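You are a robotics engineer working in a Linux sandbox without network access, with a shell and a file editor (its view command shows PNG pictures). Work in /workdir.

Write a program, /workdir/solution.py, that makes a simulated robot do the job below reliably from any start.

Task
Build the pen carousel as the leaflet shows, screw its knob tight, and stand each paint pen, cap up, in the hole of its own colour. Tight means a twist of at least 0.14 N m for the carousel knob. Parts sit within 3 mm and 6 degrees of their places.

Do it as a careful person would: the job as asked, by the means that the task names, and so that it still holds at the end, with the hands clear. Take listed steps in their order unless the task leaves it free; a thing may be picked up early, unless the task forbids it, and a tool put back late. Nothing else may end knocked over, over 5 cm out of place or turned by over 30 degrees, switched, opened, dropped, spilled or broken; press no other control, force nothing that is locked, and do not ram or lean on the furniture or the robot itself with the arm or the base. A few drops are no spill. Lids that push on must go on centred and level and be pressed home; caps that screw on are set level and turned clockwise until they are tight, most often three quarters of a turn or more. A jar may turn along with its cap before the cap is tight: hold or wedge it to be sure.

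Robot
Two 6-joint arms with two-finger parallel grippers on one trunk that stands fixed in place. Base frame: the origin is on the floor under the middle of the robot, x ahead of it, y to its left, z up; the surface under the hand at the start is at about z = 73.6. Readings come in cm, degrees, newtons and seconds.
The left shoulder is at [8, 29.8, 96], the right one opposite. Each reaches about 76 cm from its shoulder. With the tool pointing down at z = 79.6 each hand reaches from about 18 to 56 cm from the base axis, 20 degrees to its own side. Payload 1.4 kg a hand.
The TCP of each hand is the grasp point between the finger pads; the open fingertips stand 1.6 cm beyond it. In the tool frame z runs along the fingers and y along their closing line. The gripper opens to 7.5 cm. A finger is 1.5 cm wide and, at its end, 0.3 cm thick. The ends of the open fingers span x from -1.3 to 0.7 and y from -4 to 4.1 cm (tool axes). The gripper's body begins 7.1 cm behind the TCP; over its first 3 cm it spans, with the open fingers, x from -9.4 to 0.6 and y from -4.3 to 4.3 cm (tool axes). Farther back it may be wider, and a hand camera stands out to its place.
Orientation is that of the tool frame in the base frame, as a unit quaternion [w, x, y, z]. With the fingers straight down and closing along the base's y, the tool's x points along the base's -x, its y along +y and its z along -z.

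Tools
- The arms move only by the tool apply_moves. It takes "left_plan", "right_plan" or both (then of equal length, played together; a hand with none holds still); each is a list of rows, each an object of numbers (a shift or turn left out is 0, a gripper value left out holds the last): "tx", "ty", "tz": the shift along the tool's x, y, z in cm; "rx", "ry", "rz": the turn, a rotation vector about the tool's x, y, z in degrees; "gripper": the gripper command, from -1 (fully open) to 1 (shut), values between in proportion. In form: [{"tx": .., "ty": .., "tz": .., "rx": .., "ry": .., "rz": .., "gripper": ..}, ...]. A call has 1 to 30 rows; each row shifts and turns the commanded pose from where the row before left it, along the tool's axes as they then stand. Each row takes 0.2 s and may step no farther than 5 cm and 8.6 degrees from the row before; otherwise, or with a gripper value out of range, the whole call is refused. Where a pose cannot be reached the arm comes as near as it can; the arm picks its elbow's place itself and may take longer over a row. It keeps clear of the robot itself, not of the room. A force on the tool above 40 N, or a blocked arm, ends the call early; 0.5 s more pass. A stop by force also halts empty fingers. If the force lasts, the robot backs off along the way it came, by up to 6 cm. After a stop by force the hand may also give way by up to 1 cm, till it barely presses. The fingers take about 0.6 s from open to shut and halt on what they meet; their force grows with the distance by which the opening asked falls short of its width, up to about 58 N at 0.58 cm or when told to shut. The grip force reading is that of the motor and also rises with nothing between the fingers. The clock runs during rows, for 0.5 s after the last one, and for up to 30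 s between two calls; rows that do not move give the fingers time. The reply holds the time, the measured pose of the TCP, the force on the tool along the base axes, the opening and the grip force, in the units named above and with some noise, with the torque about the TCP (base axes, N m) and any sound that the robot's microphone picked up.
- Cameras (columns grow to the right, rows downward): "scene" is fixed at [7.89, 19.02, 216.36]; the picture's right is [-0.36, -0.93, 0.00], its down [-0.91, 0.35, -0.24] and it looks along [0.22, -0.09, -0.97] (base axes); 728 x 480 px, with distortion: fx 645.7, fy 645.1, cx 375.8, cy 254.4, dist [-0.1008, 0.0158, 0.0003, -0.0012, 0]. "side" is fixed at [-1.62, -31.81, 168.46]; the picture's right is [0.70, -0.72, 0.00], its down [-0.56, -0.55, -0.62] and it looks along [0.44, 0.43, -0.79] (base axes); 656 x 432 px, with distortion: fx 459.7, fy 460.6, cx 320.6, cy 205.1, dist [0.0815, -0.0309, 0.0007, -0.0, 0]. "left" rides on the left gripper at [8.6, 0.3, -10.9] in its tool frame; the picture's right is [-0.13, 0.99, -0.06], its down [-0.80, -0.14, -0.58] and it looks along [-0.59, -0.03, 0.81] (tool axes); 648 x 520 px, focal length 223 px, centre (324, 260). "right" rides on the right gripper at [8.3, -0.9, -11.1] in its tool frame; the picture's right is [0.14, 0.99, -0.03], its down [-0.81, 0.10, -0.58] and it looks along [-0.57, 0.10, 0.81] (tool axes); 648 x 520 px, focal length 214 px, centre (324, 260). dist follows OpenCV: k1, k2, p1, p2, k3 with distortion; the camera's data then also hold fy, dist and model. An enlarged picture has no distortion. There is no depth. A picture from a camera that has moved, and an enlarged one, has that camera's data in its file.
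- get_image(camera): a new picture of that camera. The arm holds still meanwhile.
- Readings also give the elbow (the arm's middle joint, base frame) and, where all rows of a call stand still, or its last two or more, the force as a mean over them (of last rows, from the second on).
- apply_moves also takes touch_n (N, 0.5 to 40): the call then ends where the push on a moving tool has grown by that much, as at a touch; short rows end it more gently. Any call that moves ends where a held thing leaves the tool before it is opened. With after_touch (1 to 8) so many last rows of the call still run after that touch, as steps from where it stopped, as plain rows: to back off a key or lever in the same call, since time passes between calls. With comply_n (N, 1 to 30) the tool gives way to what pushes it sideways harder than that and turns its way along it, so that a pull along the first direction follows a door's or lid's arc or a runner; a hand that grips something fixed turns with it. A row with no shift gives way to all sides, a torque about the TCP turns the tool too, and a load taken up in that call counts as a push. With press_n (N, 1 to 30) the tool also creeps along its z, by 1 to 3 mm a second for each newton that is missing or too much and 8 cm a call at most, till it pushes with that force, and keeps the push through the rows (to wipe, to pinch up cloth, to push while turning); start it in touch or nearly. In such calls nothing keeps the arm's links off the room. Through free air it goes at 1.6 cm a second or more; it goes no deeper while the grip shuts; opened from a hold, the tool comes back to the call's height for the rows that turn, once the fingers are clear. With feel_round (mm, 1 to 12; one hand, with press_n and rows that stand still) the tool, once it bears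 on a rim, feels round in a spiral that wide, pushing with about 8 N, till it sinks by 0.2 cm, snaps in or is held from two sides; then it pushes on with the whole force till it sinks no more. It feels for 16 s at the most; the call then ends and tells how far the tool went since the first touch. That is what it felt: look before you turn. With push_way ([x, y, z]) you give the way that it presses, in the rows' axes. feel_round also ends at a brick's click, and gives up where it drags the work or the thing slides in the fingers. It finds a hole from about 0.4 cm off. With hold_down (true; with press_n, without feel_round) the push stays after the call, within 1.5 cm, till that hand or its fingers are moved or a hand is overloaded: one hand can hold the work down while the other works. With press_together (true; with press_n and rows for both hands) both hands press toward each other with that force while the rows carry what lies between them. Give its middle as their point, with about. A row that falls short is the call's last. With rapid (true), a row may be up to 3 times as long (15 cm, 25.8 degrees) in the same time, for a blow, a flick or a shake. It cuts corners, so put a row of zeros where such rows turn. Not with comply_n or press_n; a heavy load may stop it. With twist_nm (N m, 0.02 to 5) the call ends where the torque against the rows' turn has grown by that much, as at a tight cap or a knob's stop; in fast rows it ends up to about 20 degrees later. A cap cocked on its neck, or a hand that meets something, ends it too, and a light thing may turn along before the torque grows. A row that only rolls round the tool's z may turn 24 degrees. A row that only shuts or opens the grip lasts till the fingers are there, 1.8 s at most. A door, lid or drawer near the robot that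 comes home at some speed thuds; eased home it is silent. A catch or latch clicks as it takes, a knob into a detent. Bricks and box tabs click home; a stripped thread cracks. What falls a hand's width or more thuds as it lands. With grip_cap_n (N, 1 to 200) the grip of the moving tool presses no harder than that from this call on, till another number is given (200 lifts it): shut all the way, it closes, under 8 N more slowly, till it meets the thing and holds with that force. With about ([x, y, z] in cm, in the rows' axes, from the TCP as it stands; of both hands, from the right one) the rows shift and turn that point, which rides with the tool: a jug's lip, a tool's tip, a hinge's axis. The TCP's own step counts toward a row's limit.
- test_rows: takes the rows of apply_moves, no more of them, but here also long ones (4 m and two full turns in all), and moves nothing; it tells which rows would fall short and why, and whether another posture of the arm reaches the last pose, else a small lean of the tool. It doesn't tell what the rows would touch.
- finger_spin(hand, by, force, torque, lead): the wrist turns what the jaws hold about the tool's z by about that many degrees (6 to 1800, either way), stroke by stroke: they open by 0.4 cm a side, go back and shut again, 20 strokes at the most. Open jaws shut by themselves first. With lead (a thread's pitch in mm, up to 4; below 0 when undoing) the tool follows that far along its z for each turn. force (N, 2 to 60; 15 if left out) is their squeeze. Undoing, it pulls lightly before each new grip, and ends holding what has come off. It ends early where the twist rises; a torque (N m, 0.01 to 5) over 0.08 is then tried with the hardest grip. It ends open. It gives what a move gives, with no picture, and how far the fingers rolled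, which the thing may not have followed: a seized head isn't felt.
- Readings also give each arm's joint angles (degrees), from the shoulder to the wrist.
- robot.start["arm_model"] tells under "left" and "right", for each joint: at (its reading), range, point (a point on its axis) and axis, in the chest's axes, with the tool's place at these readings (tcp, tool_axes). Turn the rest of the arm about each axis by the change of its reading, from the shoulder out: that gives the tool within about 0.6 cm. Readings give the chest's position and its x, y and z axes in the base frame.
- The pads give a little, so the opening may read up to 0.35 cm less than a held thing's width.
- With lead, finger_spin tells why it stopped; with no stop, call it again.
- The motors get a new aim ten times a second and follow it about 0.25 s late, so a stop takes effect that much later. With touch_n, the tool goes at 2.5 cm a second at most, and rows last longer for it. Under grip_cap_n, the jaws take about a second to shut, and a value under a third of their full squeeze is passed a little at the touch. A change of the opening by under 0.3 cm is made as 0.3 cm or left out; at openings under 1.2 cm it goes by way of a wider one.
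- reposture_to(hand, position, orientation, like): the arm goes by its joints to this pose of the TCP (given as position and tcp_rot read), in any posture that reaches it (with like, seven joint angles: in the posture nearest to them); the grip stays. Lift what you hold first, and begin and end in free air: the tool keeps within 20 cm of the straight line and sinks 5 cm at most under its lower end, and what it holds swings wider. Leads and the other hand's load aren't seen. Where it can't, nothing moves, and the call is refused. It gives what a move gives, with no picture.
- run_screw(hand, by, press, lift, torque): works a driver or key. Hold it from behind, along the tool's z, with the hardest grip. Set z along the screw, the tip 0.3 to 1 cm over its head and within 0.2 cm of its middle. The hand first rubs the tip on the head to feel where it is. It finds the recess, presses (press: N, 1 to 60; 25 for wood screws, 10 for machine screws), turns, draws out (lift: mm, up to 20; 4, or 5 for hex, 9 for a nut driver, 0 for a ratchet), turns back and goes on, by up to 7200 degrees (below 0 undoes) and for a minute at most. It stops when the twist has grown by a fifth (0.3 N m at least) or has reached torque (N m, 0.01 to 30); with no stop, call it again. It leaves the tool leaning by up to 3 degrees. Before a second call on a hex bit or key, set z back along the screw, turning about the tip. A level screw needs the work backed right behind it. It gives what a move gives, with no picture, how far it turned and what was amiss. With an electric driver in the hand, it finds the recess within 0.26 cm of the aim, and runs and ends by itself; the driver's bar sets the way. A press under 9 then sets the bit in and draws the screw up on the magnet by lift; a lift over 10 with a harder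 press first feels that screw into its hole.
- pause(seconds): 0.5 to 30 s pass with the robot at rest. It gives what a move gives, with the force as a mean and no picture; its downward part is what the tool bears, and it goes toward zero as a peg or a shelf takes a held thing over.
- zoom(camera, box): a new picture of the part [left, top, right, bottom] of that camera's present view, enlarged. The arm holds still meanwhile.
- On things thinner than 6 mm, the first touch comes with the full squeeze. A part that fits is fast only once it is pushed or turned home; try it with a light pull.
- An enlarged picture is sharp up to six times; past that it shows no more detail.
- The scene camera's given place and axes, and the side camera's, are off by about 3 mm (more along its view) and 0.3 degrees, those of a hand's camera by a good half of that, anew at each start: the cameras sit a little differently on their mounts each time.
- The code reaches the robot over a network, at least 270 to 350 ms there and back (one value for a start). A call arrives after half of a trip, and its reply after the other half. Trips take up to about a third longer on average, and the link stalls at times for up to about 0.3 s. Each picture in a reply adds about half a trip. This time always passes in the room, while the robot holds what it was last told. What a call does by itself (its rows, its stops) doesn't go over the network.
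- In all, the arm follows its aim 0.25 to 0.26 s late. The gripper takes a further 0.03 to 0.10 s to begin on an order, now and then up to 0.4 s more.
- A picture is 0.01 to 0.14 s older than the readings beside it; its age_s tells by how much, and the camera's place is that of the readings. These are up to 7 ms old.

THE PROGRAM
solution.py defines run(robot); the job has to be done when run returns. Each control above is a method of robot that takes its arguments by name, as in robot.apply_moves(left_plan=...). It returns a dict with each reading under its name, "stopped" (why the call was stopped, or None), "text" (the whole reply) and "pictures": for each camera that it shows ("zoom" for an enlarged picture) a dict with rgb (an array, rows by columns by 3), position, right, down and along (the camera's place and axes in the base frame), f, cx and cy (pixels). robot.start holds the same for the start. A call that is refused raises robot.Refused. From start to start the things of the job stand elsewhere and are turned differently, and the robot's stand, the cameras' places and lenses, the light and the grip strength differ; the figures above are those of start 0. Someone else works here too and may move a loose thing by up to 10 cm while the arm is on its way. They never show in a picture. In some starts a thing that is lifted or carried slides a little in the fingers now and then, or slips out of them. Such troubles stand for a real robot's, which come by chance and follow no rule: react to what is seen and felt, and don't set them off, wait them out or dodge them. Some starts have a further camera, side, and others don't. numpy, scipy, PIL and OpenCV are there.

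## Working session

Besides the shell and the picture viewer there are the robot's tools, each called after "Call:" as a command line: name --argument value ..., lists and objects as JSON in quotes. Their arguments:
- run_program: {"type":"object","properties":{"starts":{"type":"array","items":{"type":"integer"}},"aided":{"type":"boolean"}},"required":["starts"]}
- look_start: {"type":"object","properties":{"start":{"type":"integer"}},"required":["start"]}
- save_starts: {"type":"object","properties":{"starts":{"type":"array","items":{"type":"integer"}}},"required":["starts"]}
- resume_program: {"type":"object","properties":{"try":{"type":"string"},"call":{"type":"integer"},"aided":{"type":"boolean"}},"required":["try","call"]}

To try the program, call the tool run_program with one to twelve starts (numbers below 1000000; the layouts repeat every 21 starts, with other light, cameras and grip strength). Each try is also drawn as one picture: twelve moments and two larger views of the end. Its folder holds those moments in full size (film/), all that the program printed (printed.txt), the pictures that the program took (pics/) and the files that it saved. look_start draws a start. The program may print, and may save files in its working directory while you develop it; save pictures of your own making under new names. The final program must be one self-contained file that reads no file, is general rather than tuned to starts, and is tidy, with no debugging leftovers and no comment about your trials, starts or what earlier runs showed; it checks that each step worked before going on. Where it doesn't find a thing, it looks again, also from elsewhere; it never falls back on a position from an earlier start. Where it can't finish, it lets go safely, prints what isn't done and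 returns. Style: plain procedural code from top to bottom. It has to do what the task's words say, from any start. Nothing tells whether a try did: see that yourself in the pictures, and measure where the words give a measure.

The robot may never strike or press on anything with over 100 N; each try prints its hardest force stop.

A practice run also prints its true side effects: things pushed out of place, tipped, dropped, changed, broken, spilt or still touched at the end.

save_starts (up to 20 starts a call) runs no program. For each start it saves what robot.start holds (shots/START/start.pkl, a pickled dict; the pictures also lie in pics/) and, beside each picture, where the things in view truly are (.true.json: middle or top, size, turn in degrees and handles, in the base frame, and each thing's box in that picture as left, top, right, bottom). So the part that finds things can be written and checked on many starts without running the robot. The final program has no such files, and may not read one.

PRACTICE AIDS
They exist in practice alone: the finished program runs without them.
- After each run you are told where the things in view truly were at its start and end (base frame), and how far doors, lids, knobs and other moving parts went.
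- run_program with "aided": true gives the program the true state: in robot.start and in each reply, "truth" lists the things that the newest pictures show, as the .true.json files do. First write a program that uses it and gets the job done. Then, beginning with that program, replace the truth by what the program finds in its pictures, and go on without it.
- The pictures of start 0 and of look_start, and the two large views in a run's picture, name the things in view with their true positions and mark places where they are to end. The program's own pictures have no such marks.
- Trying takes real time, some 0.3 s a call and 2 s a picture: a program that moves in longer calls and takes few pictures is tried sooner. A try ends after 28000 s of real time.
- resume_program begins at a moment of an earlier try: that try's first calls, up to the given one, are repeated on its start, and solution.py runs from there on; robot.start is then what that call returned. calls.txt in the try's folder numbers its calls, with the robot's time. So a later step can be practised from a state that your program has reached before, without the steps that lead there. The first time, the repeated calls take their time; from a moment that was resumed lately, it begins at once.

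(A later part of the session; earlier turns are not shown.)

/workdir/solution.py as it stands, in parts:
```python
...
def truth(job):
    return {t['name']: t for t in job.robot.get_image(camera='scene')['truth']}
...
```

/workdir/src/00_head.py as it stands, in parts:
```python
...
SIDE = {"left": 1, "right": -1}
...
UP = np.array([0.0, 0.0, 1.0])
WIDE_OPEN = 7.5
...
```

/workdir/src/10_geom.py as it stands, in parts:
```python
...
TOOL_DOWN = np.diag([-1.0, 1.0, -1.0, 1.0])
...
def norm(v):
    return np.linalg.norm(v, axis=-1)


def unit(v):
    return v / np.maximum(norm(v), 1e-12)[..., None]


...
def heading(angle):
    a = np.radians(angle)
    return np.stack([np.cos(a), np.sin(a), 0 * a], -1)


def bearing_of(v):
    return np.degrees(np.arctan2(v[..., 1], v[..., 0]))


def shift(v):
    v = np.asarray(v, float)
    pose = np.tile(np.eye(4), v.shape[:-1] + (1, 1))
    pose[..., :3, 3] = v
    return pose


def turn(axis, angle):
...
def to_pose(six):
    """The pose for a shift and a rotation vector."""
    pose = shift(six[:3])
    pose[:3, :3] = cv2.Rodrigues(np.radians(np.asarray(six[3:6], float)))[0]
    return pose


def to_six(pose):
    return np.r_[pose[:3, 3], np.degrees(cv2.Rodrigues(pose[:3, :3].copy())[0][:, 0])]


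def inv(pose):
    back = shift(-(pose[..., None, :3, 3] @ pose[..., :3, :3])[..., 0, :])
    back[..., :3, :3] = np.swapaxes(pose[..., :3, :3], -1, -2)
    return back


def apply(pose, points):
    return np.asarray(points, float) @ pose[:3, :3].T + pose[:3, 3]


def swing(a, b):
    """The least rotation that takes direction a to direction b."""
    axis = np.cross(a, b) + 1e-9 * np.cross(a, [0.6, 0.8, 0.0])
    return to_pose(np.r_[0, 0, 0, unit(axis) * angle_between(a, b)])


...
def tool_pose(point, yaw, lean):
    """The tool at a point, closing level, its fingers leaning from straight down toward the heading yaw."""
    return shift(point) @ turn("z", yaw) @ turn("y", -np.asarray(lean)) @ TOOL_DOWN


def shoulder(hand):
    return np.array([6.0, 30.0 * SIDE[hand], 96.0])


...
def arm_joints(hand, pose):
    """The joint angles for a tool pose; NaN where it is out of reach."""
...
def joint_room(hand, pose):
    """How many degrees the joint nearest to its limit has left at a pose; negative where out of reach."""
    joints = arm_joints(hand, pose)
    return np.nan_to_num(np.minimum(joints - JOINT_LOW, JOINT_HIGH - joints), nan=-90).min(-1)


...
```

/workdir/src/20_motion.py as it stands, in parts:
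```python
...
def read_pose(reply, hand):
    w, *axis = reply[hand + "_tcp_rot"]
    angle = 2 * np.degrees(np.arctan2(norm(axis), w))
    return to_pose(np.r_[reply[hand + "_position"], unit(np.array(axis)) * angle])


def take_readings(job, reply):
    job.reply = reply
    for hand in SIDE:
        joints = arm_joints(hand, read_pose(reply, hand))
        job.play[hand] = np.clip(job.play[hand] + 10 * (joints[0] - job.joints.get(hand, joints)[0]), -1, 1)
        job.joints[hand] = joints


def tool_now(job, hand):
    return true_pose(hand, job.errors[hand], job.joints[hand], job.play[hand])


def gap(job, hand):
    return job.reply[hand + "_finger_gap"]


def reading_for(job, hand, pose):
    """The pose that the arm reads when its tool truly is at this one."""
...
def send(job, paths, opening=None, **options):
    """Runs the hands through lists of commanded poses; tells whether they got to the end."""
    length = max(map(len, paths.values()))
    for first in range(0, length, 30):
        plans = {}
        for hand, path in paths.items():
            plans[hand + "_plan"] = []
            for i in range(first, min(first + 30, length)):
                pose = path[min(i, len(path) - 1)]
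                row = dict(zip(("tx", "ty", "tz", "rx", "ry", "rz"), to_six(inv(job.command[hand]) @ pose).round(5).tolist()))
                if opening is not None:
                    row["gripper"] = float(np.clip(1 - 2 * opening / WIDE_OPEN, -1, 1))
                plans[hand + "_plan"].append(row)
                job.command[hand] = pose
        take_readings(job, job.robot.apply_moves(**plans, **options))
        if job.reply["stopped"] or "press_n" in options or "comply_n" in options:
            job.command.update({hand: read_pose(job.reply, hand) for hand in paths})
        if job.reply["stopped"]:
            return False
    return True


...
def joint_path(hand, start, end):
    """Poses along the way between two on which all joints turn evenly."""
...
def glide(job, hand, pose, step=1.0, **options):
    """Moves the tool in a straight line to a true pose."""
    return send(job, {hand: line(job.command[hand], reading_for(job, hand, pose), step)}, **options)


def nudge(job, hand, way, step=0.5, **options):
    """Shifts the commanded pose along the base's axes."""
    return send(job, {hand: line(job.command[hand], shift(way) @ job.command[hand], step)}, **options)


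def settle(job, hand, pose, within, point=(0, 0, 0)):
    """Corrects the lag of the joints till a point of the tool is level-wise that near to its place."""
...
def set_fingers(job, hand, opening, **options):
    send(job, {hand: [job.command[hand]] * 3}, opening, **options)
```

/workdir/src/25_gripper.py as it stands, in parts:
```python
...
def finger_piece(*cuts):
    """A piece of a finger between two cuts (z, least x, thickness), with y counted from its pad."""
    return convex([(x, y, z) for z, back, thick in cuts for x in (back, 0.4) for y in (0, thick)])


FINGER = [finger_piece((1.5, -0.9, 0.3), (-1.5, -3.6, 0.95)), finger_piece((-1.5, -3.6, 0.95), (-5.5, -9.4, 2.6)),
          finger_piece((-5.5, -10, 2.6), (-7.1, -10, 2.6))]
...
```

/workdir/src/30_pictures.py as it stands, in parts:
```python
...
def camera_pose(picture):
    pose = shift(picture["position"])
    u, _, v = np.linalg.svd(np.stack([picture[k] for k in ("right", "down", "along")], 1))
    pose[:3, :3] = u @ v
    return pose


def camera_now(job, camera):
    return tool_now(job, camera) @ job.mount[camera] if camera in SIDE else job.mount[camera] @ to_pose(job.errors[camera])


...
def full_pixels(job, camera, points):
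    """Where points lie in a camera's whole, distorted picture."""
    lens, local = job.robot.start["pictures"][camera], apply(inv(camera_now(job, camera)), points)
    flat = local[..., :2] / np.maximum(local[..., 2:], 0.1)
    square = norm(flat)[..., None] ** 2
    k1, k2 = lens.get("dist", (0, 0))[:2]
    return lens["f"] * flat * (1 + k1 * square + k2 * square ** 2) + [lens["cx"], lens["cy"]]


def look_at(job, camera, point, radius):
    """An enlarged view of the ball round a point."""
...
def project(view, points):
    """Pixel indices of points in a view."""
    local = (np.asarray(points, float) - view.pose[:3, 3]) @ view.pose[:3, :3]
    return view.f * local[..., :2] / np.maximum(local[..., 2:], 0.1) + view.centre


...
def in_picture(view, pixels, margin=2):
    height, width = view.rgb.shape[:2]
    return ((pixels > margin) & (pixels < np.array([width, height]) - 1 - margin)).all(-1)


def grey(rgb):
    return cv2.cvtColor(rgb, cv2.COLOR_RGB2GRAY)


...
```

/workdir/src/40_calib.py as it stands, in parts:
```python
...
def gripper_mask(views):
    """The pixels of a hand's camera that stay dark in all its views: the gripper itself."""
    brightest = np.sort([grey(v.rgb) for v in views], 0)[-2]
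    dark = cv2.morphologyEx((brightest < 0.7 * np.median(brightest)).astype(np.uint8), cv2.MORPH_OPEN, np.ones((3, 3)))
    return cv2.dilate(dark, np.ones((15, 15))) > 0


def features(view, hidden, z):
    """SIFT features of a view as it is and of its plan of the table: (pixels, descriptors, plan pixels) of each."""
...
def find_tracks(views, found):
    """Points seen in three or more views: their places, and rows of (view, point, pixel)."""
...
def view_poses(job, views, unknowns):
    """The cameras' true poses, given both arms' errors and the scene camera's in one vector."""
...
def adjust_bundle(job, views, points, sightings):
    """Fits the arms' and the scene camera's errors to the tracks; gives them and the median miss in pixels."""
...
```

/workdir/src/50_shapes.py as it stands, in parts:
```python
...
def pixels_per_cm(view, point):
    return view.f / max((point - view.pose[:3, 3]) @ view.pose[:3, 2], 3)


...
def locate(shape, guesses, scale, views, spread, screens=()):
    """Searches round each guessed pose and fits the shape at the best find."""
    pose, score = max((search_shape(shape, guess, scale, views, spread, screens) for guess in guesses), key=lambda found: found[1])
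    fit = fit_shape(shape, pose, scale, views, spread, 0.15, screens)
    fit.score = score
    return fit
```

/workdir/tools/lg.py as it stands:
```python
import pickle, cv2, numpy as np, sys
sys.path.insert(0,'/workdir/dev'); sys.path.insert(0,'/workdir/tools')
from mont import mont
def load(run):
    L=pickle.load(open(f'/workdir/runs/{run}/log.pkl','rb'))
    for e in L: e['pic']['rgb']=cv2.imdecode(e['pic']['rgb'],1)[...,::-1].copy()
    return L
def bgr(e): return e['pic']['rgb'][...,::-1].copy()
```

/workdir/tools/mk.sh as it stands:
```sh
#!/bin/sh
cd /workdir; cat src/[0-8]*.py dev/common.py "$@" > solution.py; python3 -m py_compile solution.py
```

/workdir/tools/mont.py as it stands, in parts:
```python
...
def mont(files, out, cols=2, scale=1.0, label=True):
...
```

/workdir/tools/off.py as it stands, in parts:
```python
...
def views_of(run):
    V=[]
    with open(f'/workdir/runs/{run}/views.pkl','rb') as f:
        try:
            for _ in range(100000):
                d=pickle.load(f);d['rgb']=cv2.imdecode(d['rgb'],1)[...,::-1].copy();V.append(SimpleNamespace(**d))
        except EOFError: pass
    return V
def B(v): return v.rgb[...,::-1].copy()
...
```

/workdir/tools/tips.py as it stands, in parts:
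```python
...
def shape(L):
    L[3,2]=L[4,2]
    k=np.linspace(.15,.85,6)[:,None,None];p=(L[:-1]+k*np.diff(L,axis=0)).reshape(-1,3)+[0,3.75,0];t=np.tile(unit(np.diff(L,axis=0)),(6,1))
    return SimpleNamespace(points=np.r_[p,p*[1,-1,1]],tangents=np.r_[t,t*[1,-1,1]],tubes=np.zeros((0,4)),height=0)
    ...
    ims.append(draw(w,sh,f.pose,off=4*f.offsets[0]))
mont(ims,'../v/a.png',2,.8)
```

```bash
cd /workdir; python3 - <<'E'
p='src/25_gripper.py';s=open(p).read()
s=s.replace("for x in (back, 0.4)","for x in (back, 0.6)").replace("(-1.5, -3.6, 0.95)","(-1.5, -3.6, 0.85)");open(p,'w').write(s)
p='src/30_pictures.py';s=open(p).read()
s=s.replace('''    return tool_now(job, camera) @ job.mount[camera] if camera in SIDE else job.mount[camera] @ to_pose(job.errors[camera])''',
'''    return tool_now(job, camera) @ job.true_mount[camera] if camera in SIDE else job.true_mount[camera]''')
s=s.replace('job.robot.start["pictures"][camera]','job.lenses[camera]')
open(p,'w').write(s)
p='src/40_calib.py';s=open(p).read()
s+='''

def finger_offset(job, hand, views):
    """The shift of the tool that puts the fingers where the hand's camera sees them."""
    corners = np.array([(0.6, 1.55, -3.2), (0.6, 0.83, -1.6), (0.6, 0.52, -0.3), (0.6, 0.24, 1.4), (0.6, -0.05, 1.4),
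                        (-0.9, 0.02, 1.45), (-3.6, 0.17, -1.5)]) + [0, WIDE_OPEN / 2, 0]
    points = np.linspace(corners[:-1], corners[1:], 8)[1:-1].reshape(-1, 3)
    tangents = np.tile(unit(np.diff(corners, axis=0)), (6, 1))
    fingers = SimpleNamespace(points=np.r_[points, points * [1, -1, 1]], tangents=np.r_[tangents, tangents * [1, -1, 1]],
                              tubes=np.zeros((0, 4)), height=0)
    bright = np.sort([grey(v.rgb) for v in views], 0)[-5:].mean(0).astype(np.uint8)
    view = SimpleNamespace(rgb=np.dstack([bright] * 3), f=views[0].f, centre=views[0].centre, pose=job.mount[hand], hands=[])
    return locate(fingers, [np.eye(4)], 1.0, [view], [0.25, 0.25, 0.3, 0, 0, 0, 0]).pose


def calibrate(job, views):
    """Learns from overlapping views how the arms and the cameras are off their readings."""
    own = {hand: [v for v in views if v.camera == hand] for hand in SIDE}
    masks = {hand: gripper_mask(own[hand]) for hand in SIDE}
    found = [features(v, masks.get(v.camera, np.zeros(v.rgb.shape[:2], bool)), job.mat_z) for v in views]
    unknowns, miss = adjust_bundle(job, views, *find_tracks(views, found))
    job.true_mount["scene"] = job.mount["scene"] @ to_pose(unknowns[-6:])
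    for hand, errors in zip(SIDE, unknowns[:-6].reshape(2, -1)):
        offset = finger_offset(job, hand, own[hand])
        job.errors[hand] = np.r_[errors[:22], to_six(to_pose(errors[22:]) @ offset)]
        job.true_mount[hand] = inv(offset) @ job.mount[hand]
    for view, pose in zip(views, view_poses(job, views, unknowns)):
        view.pose = pose
        view.hands = [(pose @ inv(job.true_mount[view.camera]), WIDE_OPEN)] if view.camera in SIDE else []
    return miss
'''
open(p,'w').write(s)
E
cat > dev/common.py <<'E'


# ---- dev helpers
import pickle, time, faulthandler, resource, os
np.set_printoptions(precision=2, suppress=True, linewidth=200)
try: resource.setrlimit(resource.RLIMIT_CPU, (900, 920))
except ValueError: pass
_fh = open('hang.txt', 'w')
def watchdog(seconds): faulthandler.dump_traceback_later(seconds, exit=True, file=_fh)
watchdog(1500)
DEV = SimpleNamespace(calls=0, views=0, truth={}, t0=time.time())
def log(*a):
    with open('log.txt', 'a') as f: print(f'[{DEV.calls} v{DEV.views - 1}]', *[round(float(x), 2) if isinstance(x, (float, np.floating)) else x for x in a], file=f)
class Proxy:
    def __init__(s, robot): s.r = robot; s.start = robot.start; s.Refused = robot.Refused
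    def __getattr__(s, name):
        def call(**kw):
            r = getattr(s.r, name)(**kw); DEV.calls += 1
            for t in r.get('truth') or []: DEV.truth[t['name']] = t
            if 'left_position' in r:
                with open('moves.txt', 'a') as f:
                    for h in SIDE:
                        if h + '_plan' in kw or kw.get('hand') == h:
                            print(DEV.calls, h[0], len(kw.get(h + '_plan', [])), {k: v for k, v in kw.items() if 'plan' not in k} or '', r[h + '_position'], 'F', r.get(h + '_mean force', r[h + '_force']), 'M', r[h + '_wrist_torque'], 'gap', r[h + '_finger_gap'], r[h + '_gripper_force'], r['stopped'] or '',
                                  {k: v for k, v in r.items() if not k.startswith(('left', 'right', 'chest')) and k not in ('t', 'text', 'pictures', 'stopped', 'truth')} or '', file=f)
            return r
        return call
_take_view = take_view
def take_view(job, camera, box=None):
    view = _take_view(job, camera, box)
    d = dict(vars(view)); d['rgb'] = cv2.imencode('.png', view.rgb[..., ::-1], [cv2.IMWRITE_PNG_COMPRESSION, 1])[1]; d['tag'] = DEV.calls; d['truth'] = dict(DEV.truth)
    with open('views.pkl', 'ab') as f: pickle.dump(d, f)
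    view.index = DEV.views; DEV.views += 1
    return view
def checkpoint(job, name):
    pickle.dump(({k: v for k, v in vars(job).items() if k != 'robot'}, DEV.calls), open(f'cp_{name}.pkl', 'wb')); log('checkpoint', name, 'cpu', time.process_time(), 'wall', time.time() - DEV.t0)
def restore(robot, run, name):
    d, DEV.calls = pickle.load(open(f'/workdir/runs/{run}/cp_{name}.pkl', 'rb'))
    return SimpleNamespace(robot=Proxy(robot), **d)
def tr(n):
    t = DEV.truth.get(n); return t and (t['centre'], t['tilt'], t['yaw'], t['foot_top_z'])
E
cat > dev/aid.py <<'E'
def pull_in(h, p, yaw, lean, room):
    for d in sorted(range(-12, 30), key=abs):
        q = p - d * heading(azim(h, p))
        if joint_room(h, tool_pose(q, azim(h, q) + yaw, lean)) >= room: return q
    raise RuntimeError('no pose')
def dev_job(robot):
    job = SimpleNamespace(robot=Proxy(robot), joints={}, play={h: 0.0 for h in SIDE}, scale=1.0, mat_z=75.3, lenses=robot.start['pictures'])
    job.errors = {"left": np.zeros(28), "right": np.zeros(28)}
    job.command = {h: read_pose(robot.start, h) for h in SIDE}
    job.mount = {h: inv(job.command[h]) @ camera_pose(robot.start["pictures"][h]) for h in SIDE}
    job.mount["scene"] = camera_pose(robot.start["pictures"]["scene"]); job.true_mount = dict(job.mount)
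    take_readings(job, robot.start)
    return job
def dev_park(h):
    az = 85 * SIDE[h]
    return tool_pose(shoulder(h) + 27 * heading(az) + [0, 0, 6], az, 15)
def dev_go(job, **T):
    return send(job, {h: joint_path(h, job.command[h], reading_for(job, h, T[h])) for h in T})
DEV_VIEWS=[(-20,30,98,10,0),(-8,32,102,35,30),(-3,24,97,40,-25),(-16,18,101,20,-40),(-4,14,98,25,10),(-22,10,97,5,25),
       (-12,6,103,45,-10),(-3,2,97,35,35),(-15,-2,97,20,0),(-6,0,100,45,-30),(-20,16,96,35,45),(-12,26,97,15,-15)]
def azim(h, p): return bearing_of(np.asarray(p) - shoulder(h))
def dev_calibrate(job):
    dev_go(job, left=dev_park('left'), right=dev_park('right'))
    take_view(job, 'scene'); T = dict(DEV.truth); C = {n: np.array(t['centre']) for n, t in T.items()}
    H, W = job.lenses['scene']['rgb'].shape[:2]
    U = full_pixels(job, 'scene', np.array([[x, y, 75.] for x in range(20, 73, 4) for y in range(-52, 77, 4)]))
    V = []
    for i in range(3):
        for j in range(3):
            b = [max(0, i*W/3-4), max(0, j*H/3-3), min(W, (i+1)*W/3+4), min(H, (j+1)*H/3+3)]
            if ((U > b[:2]) & (U < b[2:])).all(1).any(): V.append(take_view(job, 'scene', b))
    mid = (C['pen tray'] + C['colour wheel']) / 2
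    u = C['pen tray'] - C['colour wheel']; u[2] = 0; u *= np.sign(u[1]) / norm(u); v = np.array([u[1], -u[0], 0])
    for h in SIDE:
        for k, (dv, du, z, lean, yaw) in enumerate(DEV_VIEWS):
            p = mid + (dv-2)*v + du*SIDE[h]*u; p[2] = z
            p = pull_in(h, p, yaw*SIDE[h], lean, 4)
            dev_go(job, **{h: tool_pose(p, azim(h, p) + yaw*SIDE[h], lean)}); V.append(take_view(job, h))
        dev_go(job, **{h: dev_park(h)})
    log('miss', calibrate(job, V))
    job.T, job.mid, job.u, job.v = T, mid, u, v
    return V
def in_tool(view, tool):
    w = SimpleNamespace(**vars(view)); w.pose = inv(tool) @ view.pose; w.hands = [(inv(tool) @ t, g) for t, g in view.hands]; return w
def dev_pick(job, h, n, pose, lean, tip_z, width, force=20):
    sh = SHAPES[n]; c = apply(pose, UP*sh.height/2); az = azim(h, c)
    def grasp(pose): return tool_pose(apply(pose, UP*tip_z), az, lean) @ shift([-0.6, 0, -1.45])
    def G(pose): return shift(-0.75*heading(az)) @ grasp(pose)
    dev_go(job, **{h: shift([0,0,97-G(pose)[2,3]]) @ G(pose)})
    glide(job, h, shift([0,0,9]) @ G(pose), 3); a = look_at(job, h, c, sh.radius+1.5+6*(n=='pen'))
    glide(job, h, shift([0,0,3.5]) @ G(pose), 2, opening=min(7.5, width+1.6)); b = look_at(job, h, c, sh.radius+1.5+6*(n=='pen'))
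    f = locate(sh, [pose], 1., [a, b], [.4,.4,.25,1,1,5*(n=='colour wheel'),0]); log(n, 'at', to_six(f.pose), f.found, f.score, tr(n))
    glide(job, h, shift([0,0,0.3]) @ G(f.pose), 1); settle(job, h, G(f.pose), 0.06)
    grip = inv(tool_now(job, h)) @ f.pose
    set_fingers(job, h, 0, grip_cap_n=force); log('gap', gap(job, h))
    nudge(job, h, [0,0,96-tool_now(job,h)[2,3]], 2)
    return grip
def dev_held(job, h, n, grip):
    sh = SHAPES[n]; v = look_at(job, h, apply(tool_now(job,h) @ grip, UP*sh.height/2), max(sh.radius, sh.height/2)+1)
    f = locate(sh, [grip], 1., [in_tool(v, tool_now(job,h))], [.1,.1,.1,1.5,3,1.5,0]); log('held', to_six(inv(grip)@f.pose), f.found, f.score, f.doubt, 'grip', f.pose[:3,3], tr(n))
    return f.pose
def dev_place_pose(h, grip, point):
    upright = swing(grip[:3,2], -UP)            # tool axes turned so that the part's axis is -z
    P = turn('z', azim(h, point)) @ TOOL_DOWN @ upright
    return shift(point - apply(P, grip[:3,3])) @ P
E
cat > dev/e6.py <<'E'
def run(robot):
    job = dev_job(robot); V = dev_calibrate(job)
    p = np.array([46.5,10.6,74.7]); vs = [v for v in V if in_picture(v, project(v, p), 30) and pixels_per_cm(v, p) > 6]
    f = locate(SHAPES['base'], [shift(p)], 1., vs, [.3,.3,.3,.5,.5,0,0]); job.base = f.pose; log('base', to_six(f.pose), f.found)
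    del V, vs
    q = p + [-14,-22,14]; dev_go(job, right=tool_pose(q+[0,0,10], azim('right', q)+20, 35)); dev_go(job, right=tool_pose(q, azim('right', q)+20, 35))
    checkpoint(job, 'cal'); h = 'left'; z = 0.6
    for n, tip, w in (('thrust bearing',.15,3),('pen tray',.85,2.8),('short spacer',.3,2),('colour wheel',1.6,2.8),('long spacer',1.1,2),('nib dish',.5,5.4),('brass collar',.15,1.8)):
        pose = shift(np.r_[job.T[n]['centre'][:2], 74.65]) @ turn('z', -56*(n=='colour wheel'))
        grip = dev_pick(job, h, n, pose, 35, tip, w)
        if n == 'colour wheel': pass
        top = apply(job.base, UP*15.25)
        dev_go(job, left=dev_place_pose(h, grip, top + 3*UP)); grip = dev_held(job, h, n, grip)
        P = dev_place_pose(h, grip, top + 0.4*UP); glide(job, h, P); settle(job, h, P, 0.04, grip[:3,3])
        look_at(job, h, top, 3); look_at(job, 'right', top, 4)
        for k in range(5):
            P = dev_place_pose(h, grip, top - 0.45*(k+1)*UP); miss = P[:3,3] - tool_now(job,h)[:3,3]
            ok = nudge(job, h, miss*[.7,.7,1], 0.25, touch_n=6); log('down', k, ok, apply(tool_now(job,h), grip[:3,3]) - top, job.reply['left_force'])
            if not ok: break
        look_at(job, 'right', top, 4); log(tr(n))
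        low = max(z + 0.15, 15.25 - 8.3 - tip)
        ok = nudge(job, h, apply(job.base, UP*low) - apply(tool_now(job,h), grip[:3,3]), 0.5, touch_n=8); log('lowered', ok, apply(tool_now(job,h), grip[:3,3]) - apply(job.base, UP*z), job.reply['left_force'])
        look_at(job, 'right', top-7*UP, 9)
        set_fingers(job, h, min(7.5, w+1.5)); nudge(job, h, [0,0,96-tool_now(job,h)[2,3]], 2)
        v = look_at(job, 'right', top-7*UP, 9); log('placed', tr(n)); z += SHAPES[n].height
        checkpoint(job, n.split()[-1]+n[0])
E
tools/mk.sh dev/aid.py dev/e6.py
```

```text
(no output)
```

Call:
run_program --starts '[0]' --aided true

```text
start 0: the program ran to its end; ended at 502 s after 345 calls; force stops 0; side effects: none; picture: runs/011_start0/film.png
truly, at the start (base frame, cm): thrust bearing middle [35.2, 16.2, 75.3], turned 35.0 degrees; pen tray middle [51.9, 28.0, 75.8], turned 15.0 degrees; short spacer middle [34.3, 11.7, 75.5], turned 39.0 degrees; colour wheel middle [47.7, -6.0, 76.1], turned -146.0 degrees; long spacer middle [34.3, 20.9, 76.0], turned 82.0 degrees; nib dish middle [29.8, 27.8, 75.5], turned 86.0 degrees; brass collar middle [33.3, 5.5, 75.3], turned 163.0 degrees; red paint pen middle [57.8, 44.0, 81.9], turned 124.0 degrees; orange paint pen middle [61.7, 41.0, 81.9], turned -54.0 degrees; yellow paint pen middle [53.9, 47.1, 81.9], turned -20.0 degrees; green paint pen middle [40.0, -22.2, 81.9], turned 115.0 degrees; teal paint pen middle [50.9, -23.9, 81.9], turned -70.0 degrees; blue paint pen middle [41.5, -26.9, 81.9], turned 111.0 degrees; purple paint pen middle [50.8, 43.2, 81.9], turned 168.0 degrees; pink paint pen middle [44.7, -20.7, 81.9], turned -1.0 degrees; brown paint pen middle [54.7, 40.1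, 81.9], turned -113.0 degrees
truly, at the end (base frame, cm): thrust bearing middle [46.5, 10.5, 76.8], turned 35.0 degrees; pen tray middle [46.5, 10.4, 78.4], turned -8.0 degrees; short spacer middle [46.6, 10.5, 80.3], turned 48.0 degrees; colour wheel middle [46.5, 10.4, 82.5], turned -131.0 degrees; long spacer middle [46.5, 10.4, 85.2], turned 78.0 degrees; nib dish middle [29.8, 27.8, 75.5], turned 86.0 degrees; brass collar middle [37.9, 11.0, 75.3], turned 162.0 degrees; red paint pen middle [57.8, 44.0, 81.9], turned 124.0 degrees; orange paint pen middle [61.7, 41.0, 81.9], turned -54.0 degrees; yellow paint pen middle [53.9, 47.1, 81.9], turned -20.0 degrees; green paint pen middle [40.0, -22.2, 81.9], turned 115.0 degrees; teal paint pen middle [50.9, -23.9, 81.9], turned -70.0 degrees; blue paint pen middle [41.5, -26.9, 81.9], turned 111.0 degrees; purple paint pen middle [50.8, 43.2, 81.9], turned 168.0 degrees; pink paint pen middle [44.7, -20.7, 81.9], turned -1.0 degrees; brown paint pen middle [54.7, 40.1, 81.9], turned -113.0 degrees
```

```bash
cd /workdir; cut -c1-230 runs/011_start0/log.txt | grep -v "down [013]"; grep -i "sound\|heard" runs/011_start0/moves.txt | cut -c1-250 | head
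```

```text
[59 v31] miss 0.27
[59 v31] base [46.35 10.73 74.39  0.34  0.61  0.  ] [0.75 0.71 0.76 0.75 0.74 0.75 0.75 0.73 0.82 0.73 0.79 0.77]
[61 v31] checkpoint cal cpu 9.75 wall 75.62
[66 v33] thrust bearing at [35.25 16.4  74.3   0.23  0.34  0.  ] [0.75 0.76] 0.69 ([35.2, 16.2, 75.3], 0, 35.0, [74.8, 75.7])
[70 v33] gap 2.89
[73 v34] held [ 0.18 -0.1  -0.04 -0.19 -0.1  -0.39] [0.81] 0.73 [0.05 0.04 0.06 0.92 0.32 1.24 0.  ] grip [-0.02  0.01  2.25] ([46.4, 10.5, 93.2], 1, 35.0, [92.7, 93.7])
[88 v36] down 2 True [ 0.13 -0.01 -1.26] [0.4, -0.5, -0.4]
[90 v36] down 4 True [ 0.14 -0.01 -2.17] [1.4, -0.8, -0.1]
[91 v37] ([46.5, 10.4, 88.5], 1, 35.0, [88.0, 89.0])
[92 v37] lowered True [ 0.3  -0.09  6.33] [2.2, -0.6, 0.2]
[96 v39] placed ([46.5, 10.5, 76.8], 0, 36.0, [76.3, 77.3])
[96 v39] checkpoint bearingt cpu 10.2 wall 131.49
[101 v41] pen tray at [51.75 28.25 74.25  0.21  0.4   0.  ] [0.7  0.71] 0.69 ([51.9, 28.0, 75.8], 0, 15.0, [74.8, 76.9])
[108 v41] gap 2.68
[111 v42] held [ 0.05  0.07 -0.04  0.06  0.22  0.41] [0.56] 0.63 [0.03 0.03 0.03 0.87 0.15 1.22 0.  ] grip [0.38 0.02 2.59] ([46.5, 10.6, 93.8], 1, -8.0, [92.5, 95.1])
[126 v44] down 2 True [-0.04  0.06 -1.53] [0.6, -0.5, -0.9]
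[128 v44] down 4 True [-0.02  0.06 -2.25] [0.4, 0.3, 0.2]
[129 v45] ([46.5, 10.4, 88.9], 0, -8.0, [87.8, 90.1])
[130 v45] lowered True [ 0.1  -0.06  4.34] [0.4, 0.7, 0.1]
[134 v47] placed ([46.5, 10.4, 78.4], 0, -8.0, [77.3, 79.5])
[134 v47] checkpoint trayp cpu 10.7 wall 191.28
[139 v49] short spacer at [34.56 11.78 74.11 -0.08  0.49  0.  ] [0.63 0.64] 0.76 ([34.3, 11.7, 75.5], 0, 39.0, [74.8, 76.3])
[143 v49] gap 1.87
[146 v50] held [0.01 0.01 0.04 0.82 0.96 1.92] [0.88] 0.69 [0.05 0.04 0.06 1.08 0.48 1.25 0.  ] grip [0.15 0.   2.11] ([46.0, 10.3, 93.8], 1, 46.0, [93.0, 94.6])
[161 v52] down 2 True [ 0.1  -0.03 -1.18] [0.6, 0.3, 0.2]
[163 v52] down 4 True [ 0.2  -0.06 -2.11] [1.0, -1.1, -0.2]
[164 v53] ([46.5, 10.4, 88.9], 2, 47.0, [88.0, 89.7])
[165 v53] lowered True [ 0.33 -0.13  2.94] [1.2, -0.7, 0.1]
[169 v55] placed ([46.5, 10.5, 80.3], 0, 48.0, [79.5, 81.1])
[169 v55] checkpoint spacers cpu 11.15 wall 265.46
[174 v57] colour wheel at [ 47.7   -5.79  74.3   -0.14   0.78 -55.93] [0.66 0.64] 0.57 ([47.7, -6.0, 76.1], 0, -146.0, [74.8, 77.5])
[188 v57] gap 2.65
[191 v58] held [ 0.36  0.12  0.05  1.11 -2.45  0.16] [0.65] 0.61 [0.03 0.03 0.02 0.08 0.14 0.06 0.  ] grip [0.75 0.02 3.38] ([46.0, 10.5, 93.4], 1, -131.0, [91.9, 95.0])
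[202 v60] down 2 True [ 0.08 -0.03 -1.37] [-0.5, 0.0, -0.5]
[204 v60] down 4 True [ 0.08 -0.03 -2.23] [0.1, -0.8, -0.8]
[205 v61] ([46.5, 10.4, 89.1], 0, -131.0, [87.6, 90.5])
[206 v61] lowered True [ 0.28 -0.15  0.93] [-1.5, -0.3, 3.0]
[210 v63] placed ([46.5, 10.4, 82.5], 0, -131.0, [81.1, 83.9])
[210 v63] checkpoint wheelc cpu 11.77 wall 417.56
[215 v65] long spacer at [34.59 21.2  74.16 -0.18 -0.44 -0.01] [0.75 0.75] 0.81 ([34.3, 21.0, 76.0], 0, 82.0, [74.8, 77.3])
[218 v65] gap 1.9
[221 v66] held [ 0.11  0.04 -0.17  1.04  1.24  1.08] [0.88] 0.71 [0.04 0.04 0.05 0.94 0.44 1.23 0.  ] grip [0.63 0.02 3.04] ([46.1, 10.6, 94.3], 1, 78.0, [93.0, 95.6])
[233 v68] down 2 True [ 0.12 -0.03 -1.18] [0.4, 0.0, -0.3]
[235 v68] down 4 True [ 0.25 -0.09 -2.07] [0.3, -0.2, 0.2]
[236 v69] ([46.4, 10.5, 89.4], 2, 78.0, [88.1, 90.8])
[237 v69] lowered True [ 0.44 -0.17  0.68] [-1.3, 0.1, 5.7]
[241 v71] placed ([46.5, 10.4, 85.2], 0, 78.0, [83.9, 86.5])
[241 v71] checkpoint spacerl cpu 12.2 wall 490.67
[246 v73] nib dish at [29.73 28.04 74.44  0.22  0.48  0.  ] [0.9  0.91] 0.81 ([29.8, 27.8, 75.5], 0, 86.0, [74.8, 76.3])
[262 v73] gap 0.0
[265 v74] held [-0.19 -0.1  -0.23  4.56  2.17  0.4 ] [0.14] 0.1 [0.04 0.04 0.07 0.97 0.33 1.21 0.  ] grip [ 4.06 -0.15  7.17] ([29.8, 27.8, 75.5], 0, 86.0, [74.8, 76.3])
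[285 v76] down 2 True [-0.05  0.16 -1.47] [-0.3, 0.7, 0.1]
[287 v76] down 4 True [ 0.14  0.09 -2.06] [0.0, 0.3, -0.1]
[288 v77] ([29.8, 27.8, 75.5], 0, 86.0, [74.8, 76.3])
[289 v77] lowered True [-0.02 -0.1   0.02] [0.1, 0.9, 0.5]
[293 v79] placed ([29.8, 27.8, 75.5], 0, 86.0, [74.8, 76.3])
[293 v79] checkpoint dishn cpu 12.69 wall 533.6
[298 v81] brass collar at [33.26  5.66 74.12  0.04  0.27  0.  ] [0.58 0.6 ] 0.73 ([33.2, 5.5, 75.3], 0, 163.0, [74.8, 75.7])
[314 v81] gap 0.0
[317 v82] held [-0.38  0.1   0.03  2.39  4.78  0.33] [0.08] 0.2 [0.05 0.04 0.09 1.42 2.02 1.44 0.  ] grip [ 3.8  -0.36  6.5 ] ([37.9, 11.0, 75.3], 0, 162.0, [74.8, 75.7])
[337 v84] down 2 True [ 0.01  0.07 -1.43] [1.1, -1.5, 0.5]
[339 v84] down 4 True [ 0.01  0.07 -2.21] [0.1, 0.0, 0.9]
[340 v85] ([37.9, 11.0, 75.3], 0, 162.0, [74.8, 75.7])
[341 v85] lowered True [-0.21  0.1   0.07] [1.0, -0.3, 0.8]
[345 v87] placed ([37.9, 11.0, 75.3], 0, 162.0, [74.8, 75.7])
[345 v87] checkpoint collarb cpu 13.14 wall 574.09
```

```bash
cd /workdir/tools; cat > sv.py <<'E'
from off import *
V=views_of(sys.argv[1]);I=[]
for a in sys.argv[4:]:
    I+=list(range(int(a.split('-')[0]),int(a.split('-')[-1])+1))
ims=[]
for i in I:
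    im=B(V[i]);im=np.ascontiguousarray(im[::-1,::-1]) if V[i].camera in SIDE else im
    cv2.putText(im,f'{i} {V[i].camera[0]}',(5,40),0,1.3,(0,0,255),3);ims.append(cv2.resize(im,(648,520)))
mont(ims,'../v/a.png',int(sys.argv[2]),float(sys.argv[3]))
E
timeout 100 python3 sv.py 011_start0 8 0.37 34-89
```

```text
Traceback (most recent call last):
  File "/workdir/tools/sv.py", line 7, in <module>
    im=B(V[i]);im=np.ascontiguousarray(im[::-1,::-1]) if V[i].camera in SIDE else im
         ~^^^
IndexError: list index out of range
```

View /workdir/v/a.png

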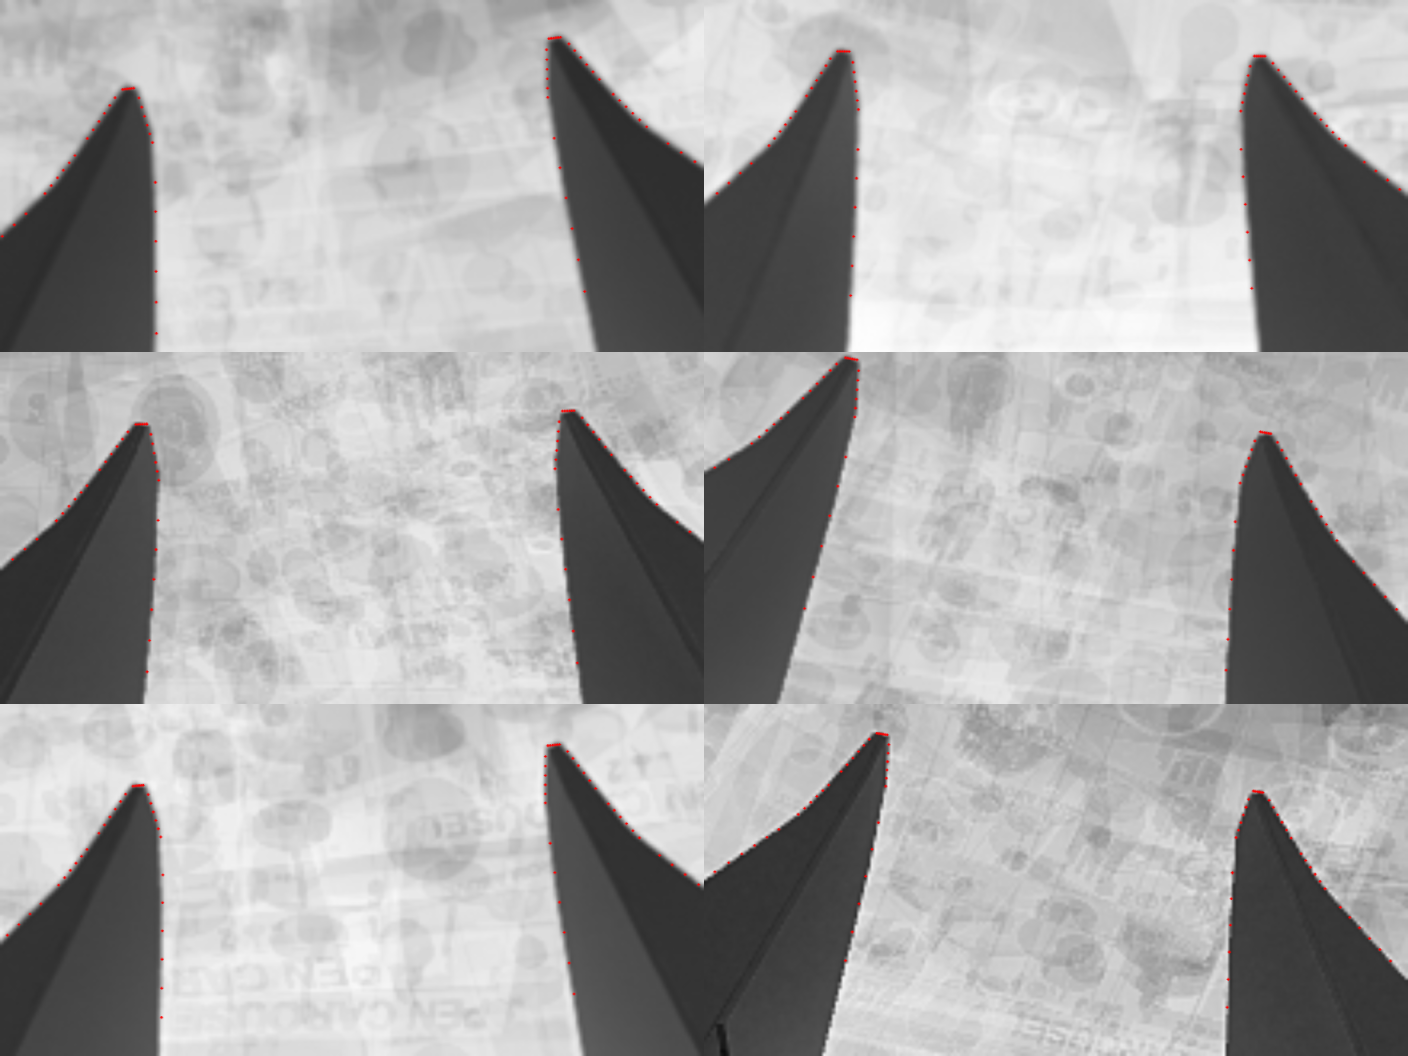

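```bash
cd /workdir/tools; timeout 100 python3 sv.py 011_start0 8 0.37 32-47 56-87; awk '$1>=236 && $1<=250 || $1>=294 && $1<=302' ../runs/011_start0/moves.txt | cut -c1-220
```

```text
237 l 10 {'touch_n': 8} [46.03, 11.3, 85.93] F [-1.3, 0.1, 5.7] M [0.03, 0.07, 0.0] gap 1.87 17.1  
239 l 3  [45.86, 11.28, 85.62] F [-0.2, -0.18, 1.38] M [0.05, -0.01, 0.01] gap 3.48 0.0  
240 l 6  [45.05, 11.63, 94.72] F [0.5, 0.0, -0.7] M [-0.04, -0.04, 0.01] gap 3.48 0.1  
242 l 9  [29.35, 27.71, 96.5] F [1.1, 0.8, -0.2] M [0.0, 0.0, -0.01] gap 3.48 0.0  
243 l 4  [28.87, 27.91, 85.51] F [-0.8, 0.6, 0.1] M [0.0, 0.08, -0.03] gap 3.48 0.0  
245 l 3  [28.82, 27.94, 82.24] F [-0.2, -0.5, 0.3] M [-0.01, 0.04, -0.01] gap 6.97 0.1  
247 l 4  [28.87, 27.9, 82.07] F [-0.5, 0.0, 0.2] M [0.0, -0.02, -0.02] gap 6.97 0.0  
248 l 1  [28.87, 27.9, 82.07] F [-0.5, -1.4, 1.0] M [0.02, 0.0, -0.02] gap 6.97 0.1  
249 l 1  [28.87, 27.9, 82.07] F [0.7, -0.2, 0.5] M [0.03, 0.02, 0.01] gap 6.97 0.0  
250 l 1  [28.87, 27.9, 82.07] F [-1.3, -0.4, -0.4] M [0.0, -0.01, 0.01] gap 6.97 0.0  
294 l 7  [33.55, 6.33, 107.41] F [0.2, -0.5, -0.3] M [-0.03, -0.01, 0.01] gap 6.89 0.3  
295 l 4  [33.19, 6.57, 96.16] F [0.2, -0.3, 0.4] M [0.03, 0.02, 0.01] gap 6.89 0.1  
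297 l 3  [33.23, 6.55, 90.78] F [0.9, -0.9, 0.0] M [0.02, 0.06, -0.01] gap 5.38 0.0  
299 l 4  [33.17, 6.78, 87.14] F [-0.2, 0.5, 0.6] M [0.02, 0.04, -0.01] gap 3.3 0.2  
300 l 1  [33.07, 6.8, 86.81] F [-0.5, -0.7, -0.1] M [0.02, -0.04, -0.01] gap 3.3 0.1  
301 l 1  [33.1, 6.77, 86.41] F [0.9, -0.7, 0.5] M [0.03, 0.02, 0.01] gap 3.3 0.1  
302 l 1  [33.14, 6.71, 85.92] F [0.3, 0.1, -0.6] M [0.02, -0.01, 0.02] gap 3.3 0.2  
```

View /workdir/v/a.png

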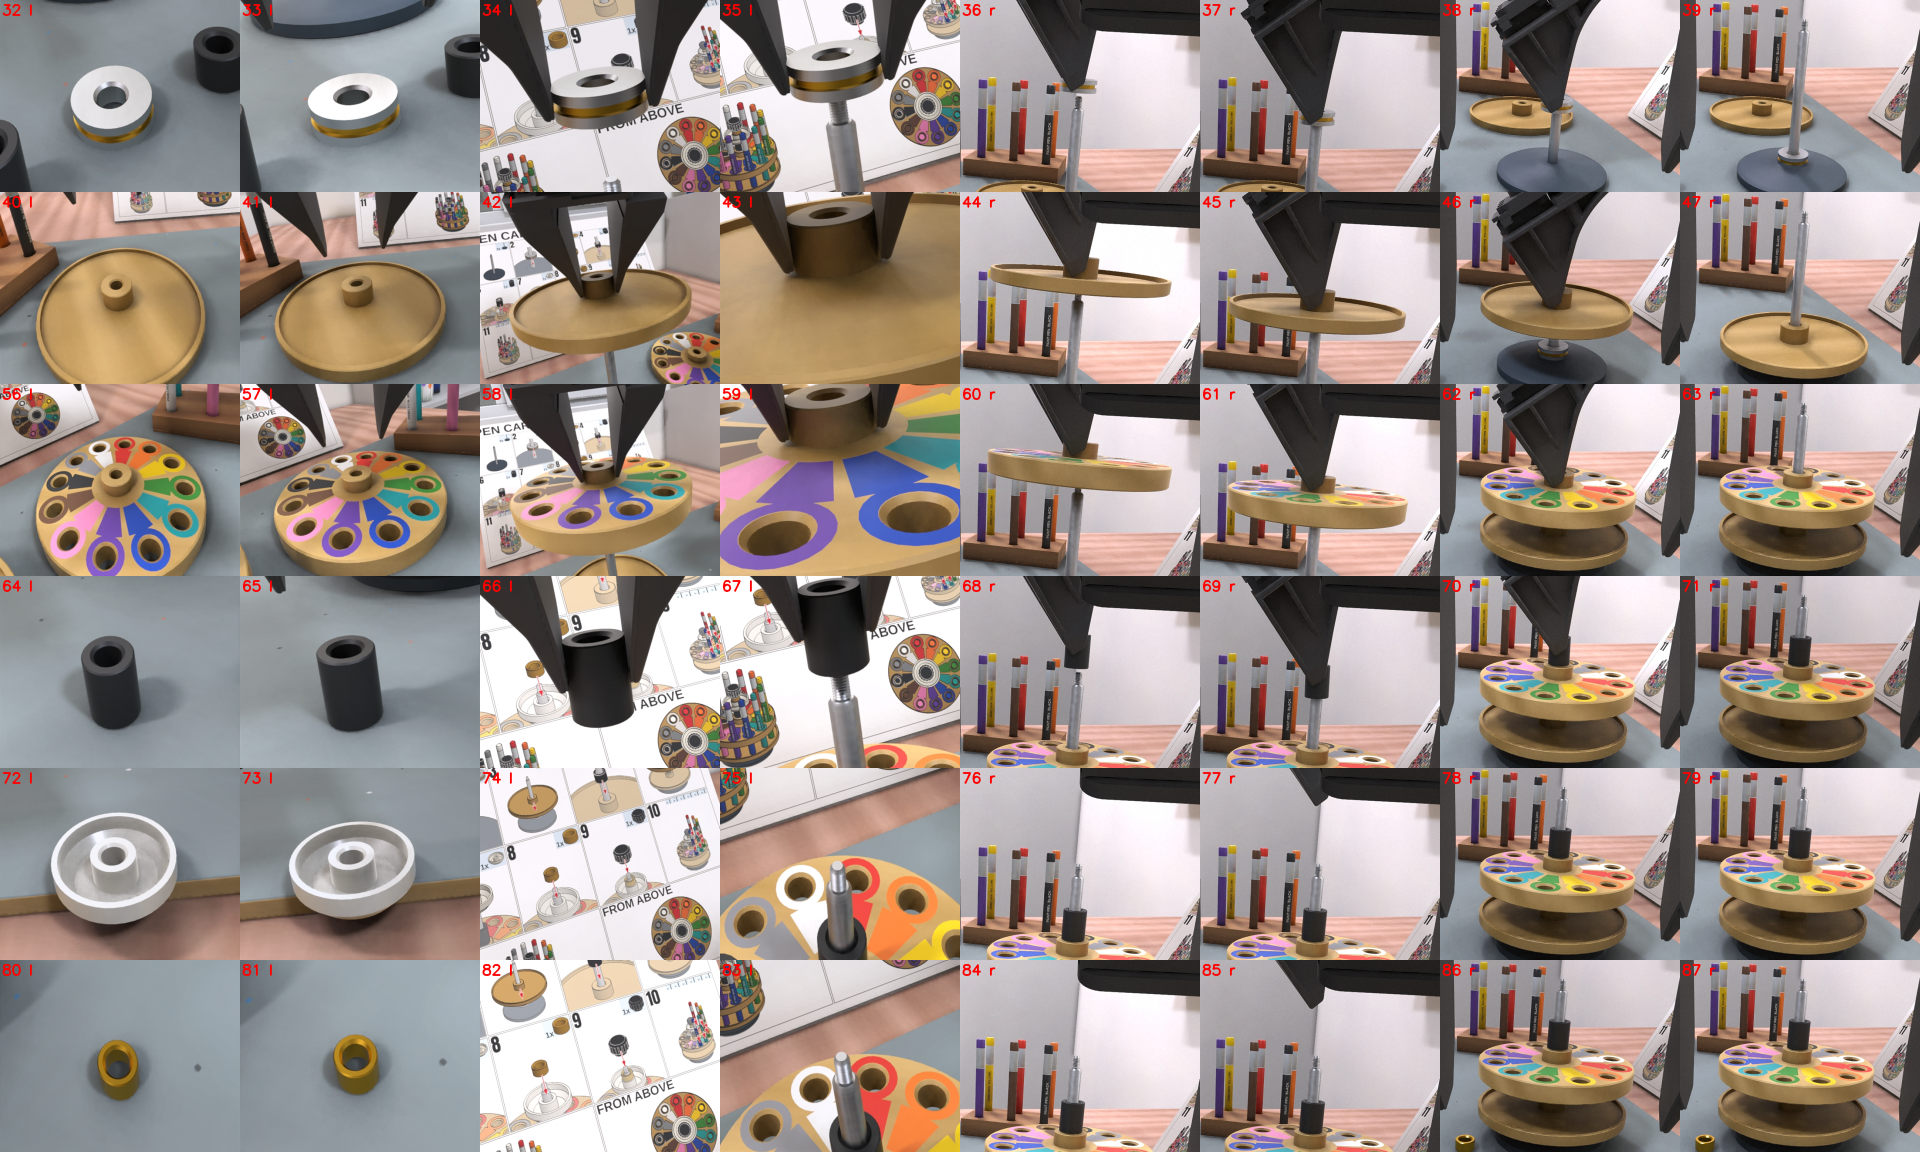

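```bash
cd /workdir; python3 - <<'E'
p='src/20_motion.py';s=open(p).read()
s=s.replace('''        if job.reply["stopped"] or "press_n" in options or "comply_n" in options:
            job.command.update({hand: read_pose(job.reply, hand) for hand in paths})
        if job.reply["stopped"]:
            return False''','''        lags = np.array([to_six(inv(job.command[hand]) @ read_pose(job.reply, hand)) for hand in paths])
        fell_short = job.reply["stopped"] or norm(lags[:, :3]).max() > 1.2 or norm(lags[:, 3:]).max() > 6
        if fell_short or "press_n" in options or "comply_n" in options:
            job.command.update({hand: read_pose(job.reply, hand) for hand in paths})
        if fell_short:
            return False''');open(p,'w').write(s)
E
cat > dev/e7.py <<'E'
def test(job,h,P):
    r = job.robot.test_rows(**{h+'_plan':[dict(zip(("tx", "ty", "tz", "rx", "ry", "rz"), to_six(inv(job.command[h]) @ P).tolist()))]})
    return r
def run(robot):
    job = restore(robot, '011_start0', 'spacerl'); h='left'; z=11.7
    for p,lean in (([29,28,76],35),([29,28,76],25),([29,28,76],15),([25,10,75],40),([25,10,75],25),([20,30,100],10),([20,0,100],20),([24,30,96],40)):
        P=tool_pose(p,azim(h,p),lean); r=test(job,h,P); log(p,lean,arm_joints(h,P),{k:v for k,v in r.items() if k not in('truth','pictures')})
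    for n, tip, w, lean, xy in (('nib dish',.5,5.4,15,[29.8,27.8]),('brass collar',.15,1.8,25,None),('knob',.6,3,22,[29.3,-18.4])):
        for attempt in range(2):
            take_view(job,'scene')
            grip = dev_pick(job, h, n, shift(np.r_[xy or tr(n)[0][:2], 74.6]), lean, tip, w)
            if gap(job,h)>1: break
        top = apply(job.base, UP*15.25)
        dev_go(job, left=dev_place_pose(h, grip, top + 2*UP)); grip = dev_held(job, h, n, grip)
        P = dev_place_pose(h, grip, top + 0.4*UP); glide(job, h, P); settle(job, h, P, 0.06, grip[:3,3])
        look_at(job, h, top, 3); look_at(job, 'right', top, 4)
        if n == 'knob': break
        ok = nudge(job, h, apply(job.base, UP*(z+.1)) - apply(tool_now(job,h), grip[:3,3]), 0.3, touch_n=6); log('lowered', ok, apply(tool_now(job,h), grip[:3,3]) - apply(job.base, UP*z), job.reply['left_force'])
        look_at(job, 'right', top, 4)
        set_fingers(job, h, min(7.5, w+1.0)); nudge(job, h, [0,0,4], 2)
        v = look_at(job, 'right', top, 4); log('placed', tr(n)); z += SHAPES[n].height
    job.grip = grip; checkpoint(job, 'knob')
    for k in range(8):
        nudge(job, h, -0.15*UP); send(job,{h:[job.command[h]]*3}); log('down', apply(tool_now(job,h), grip[:3,3]) - top, job.reply['left_mean force'])
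        if job.reply['left_mean force'][2] > 5: break
    look_at(job, h, top, 3); look_at(job, 'right', top, 3); checkpoint(job, 'on')
E
tools/mk.sh dev/aid.py dev/e7.py
```

```text
(no output)
```

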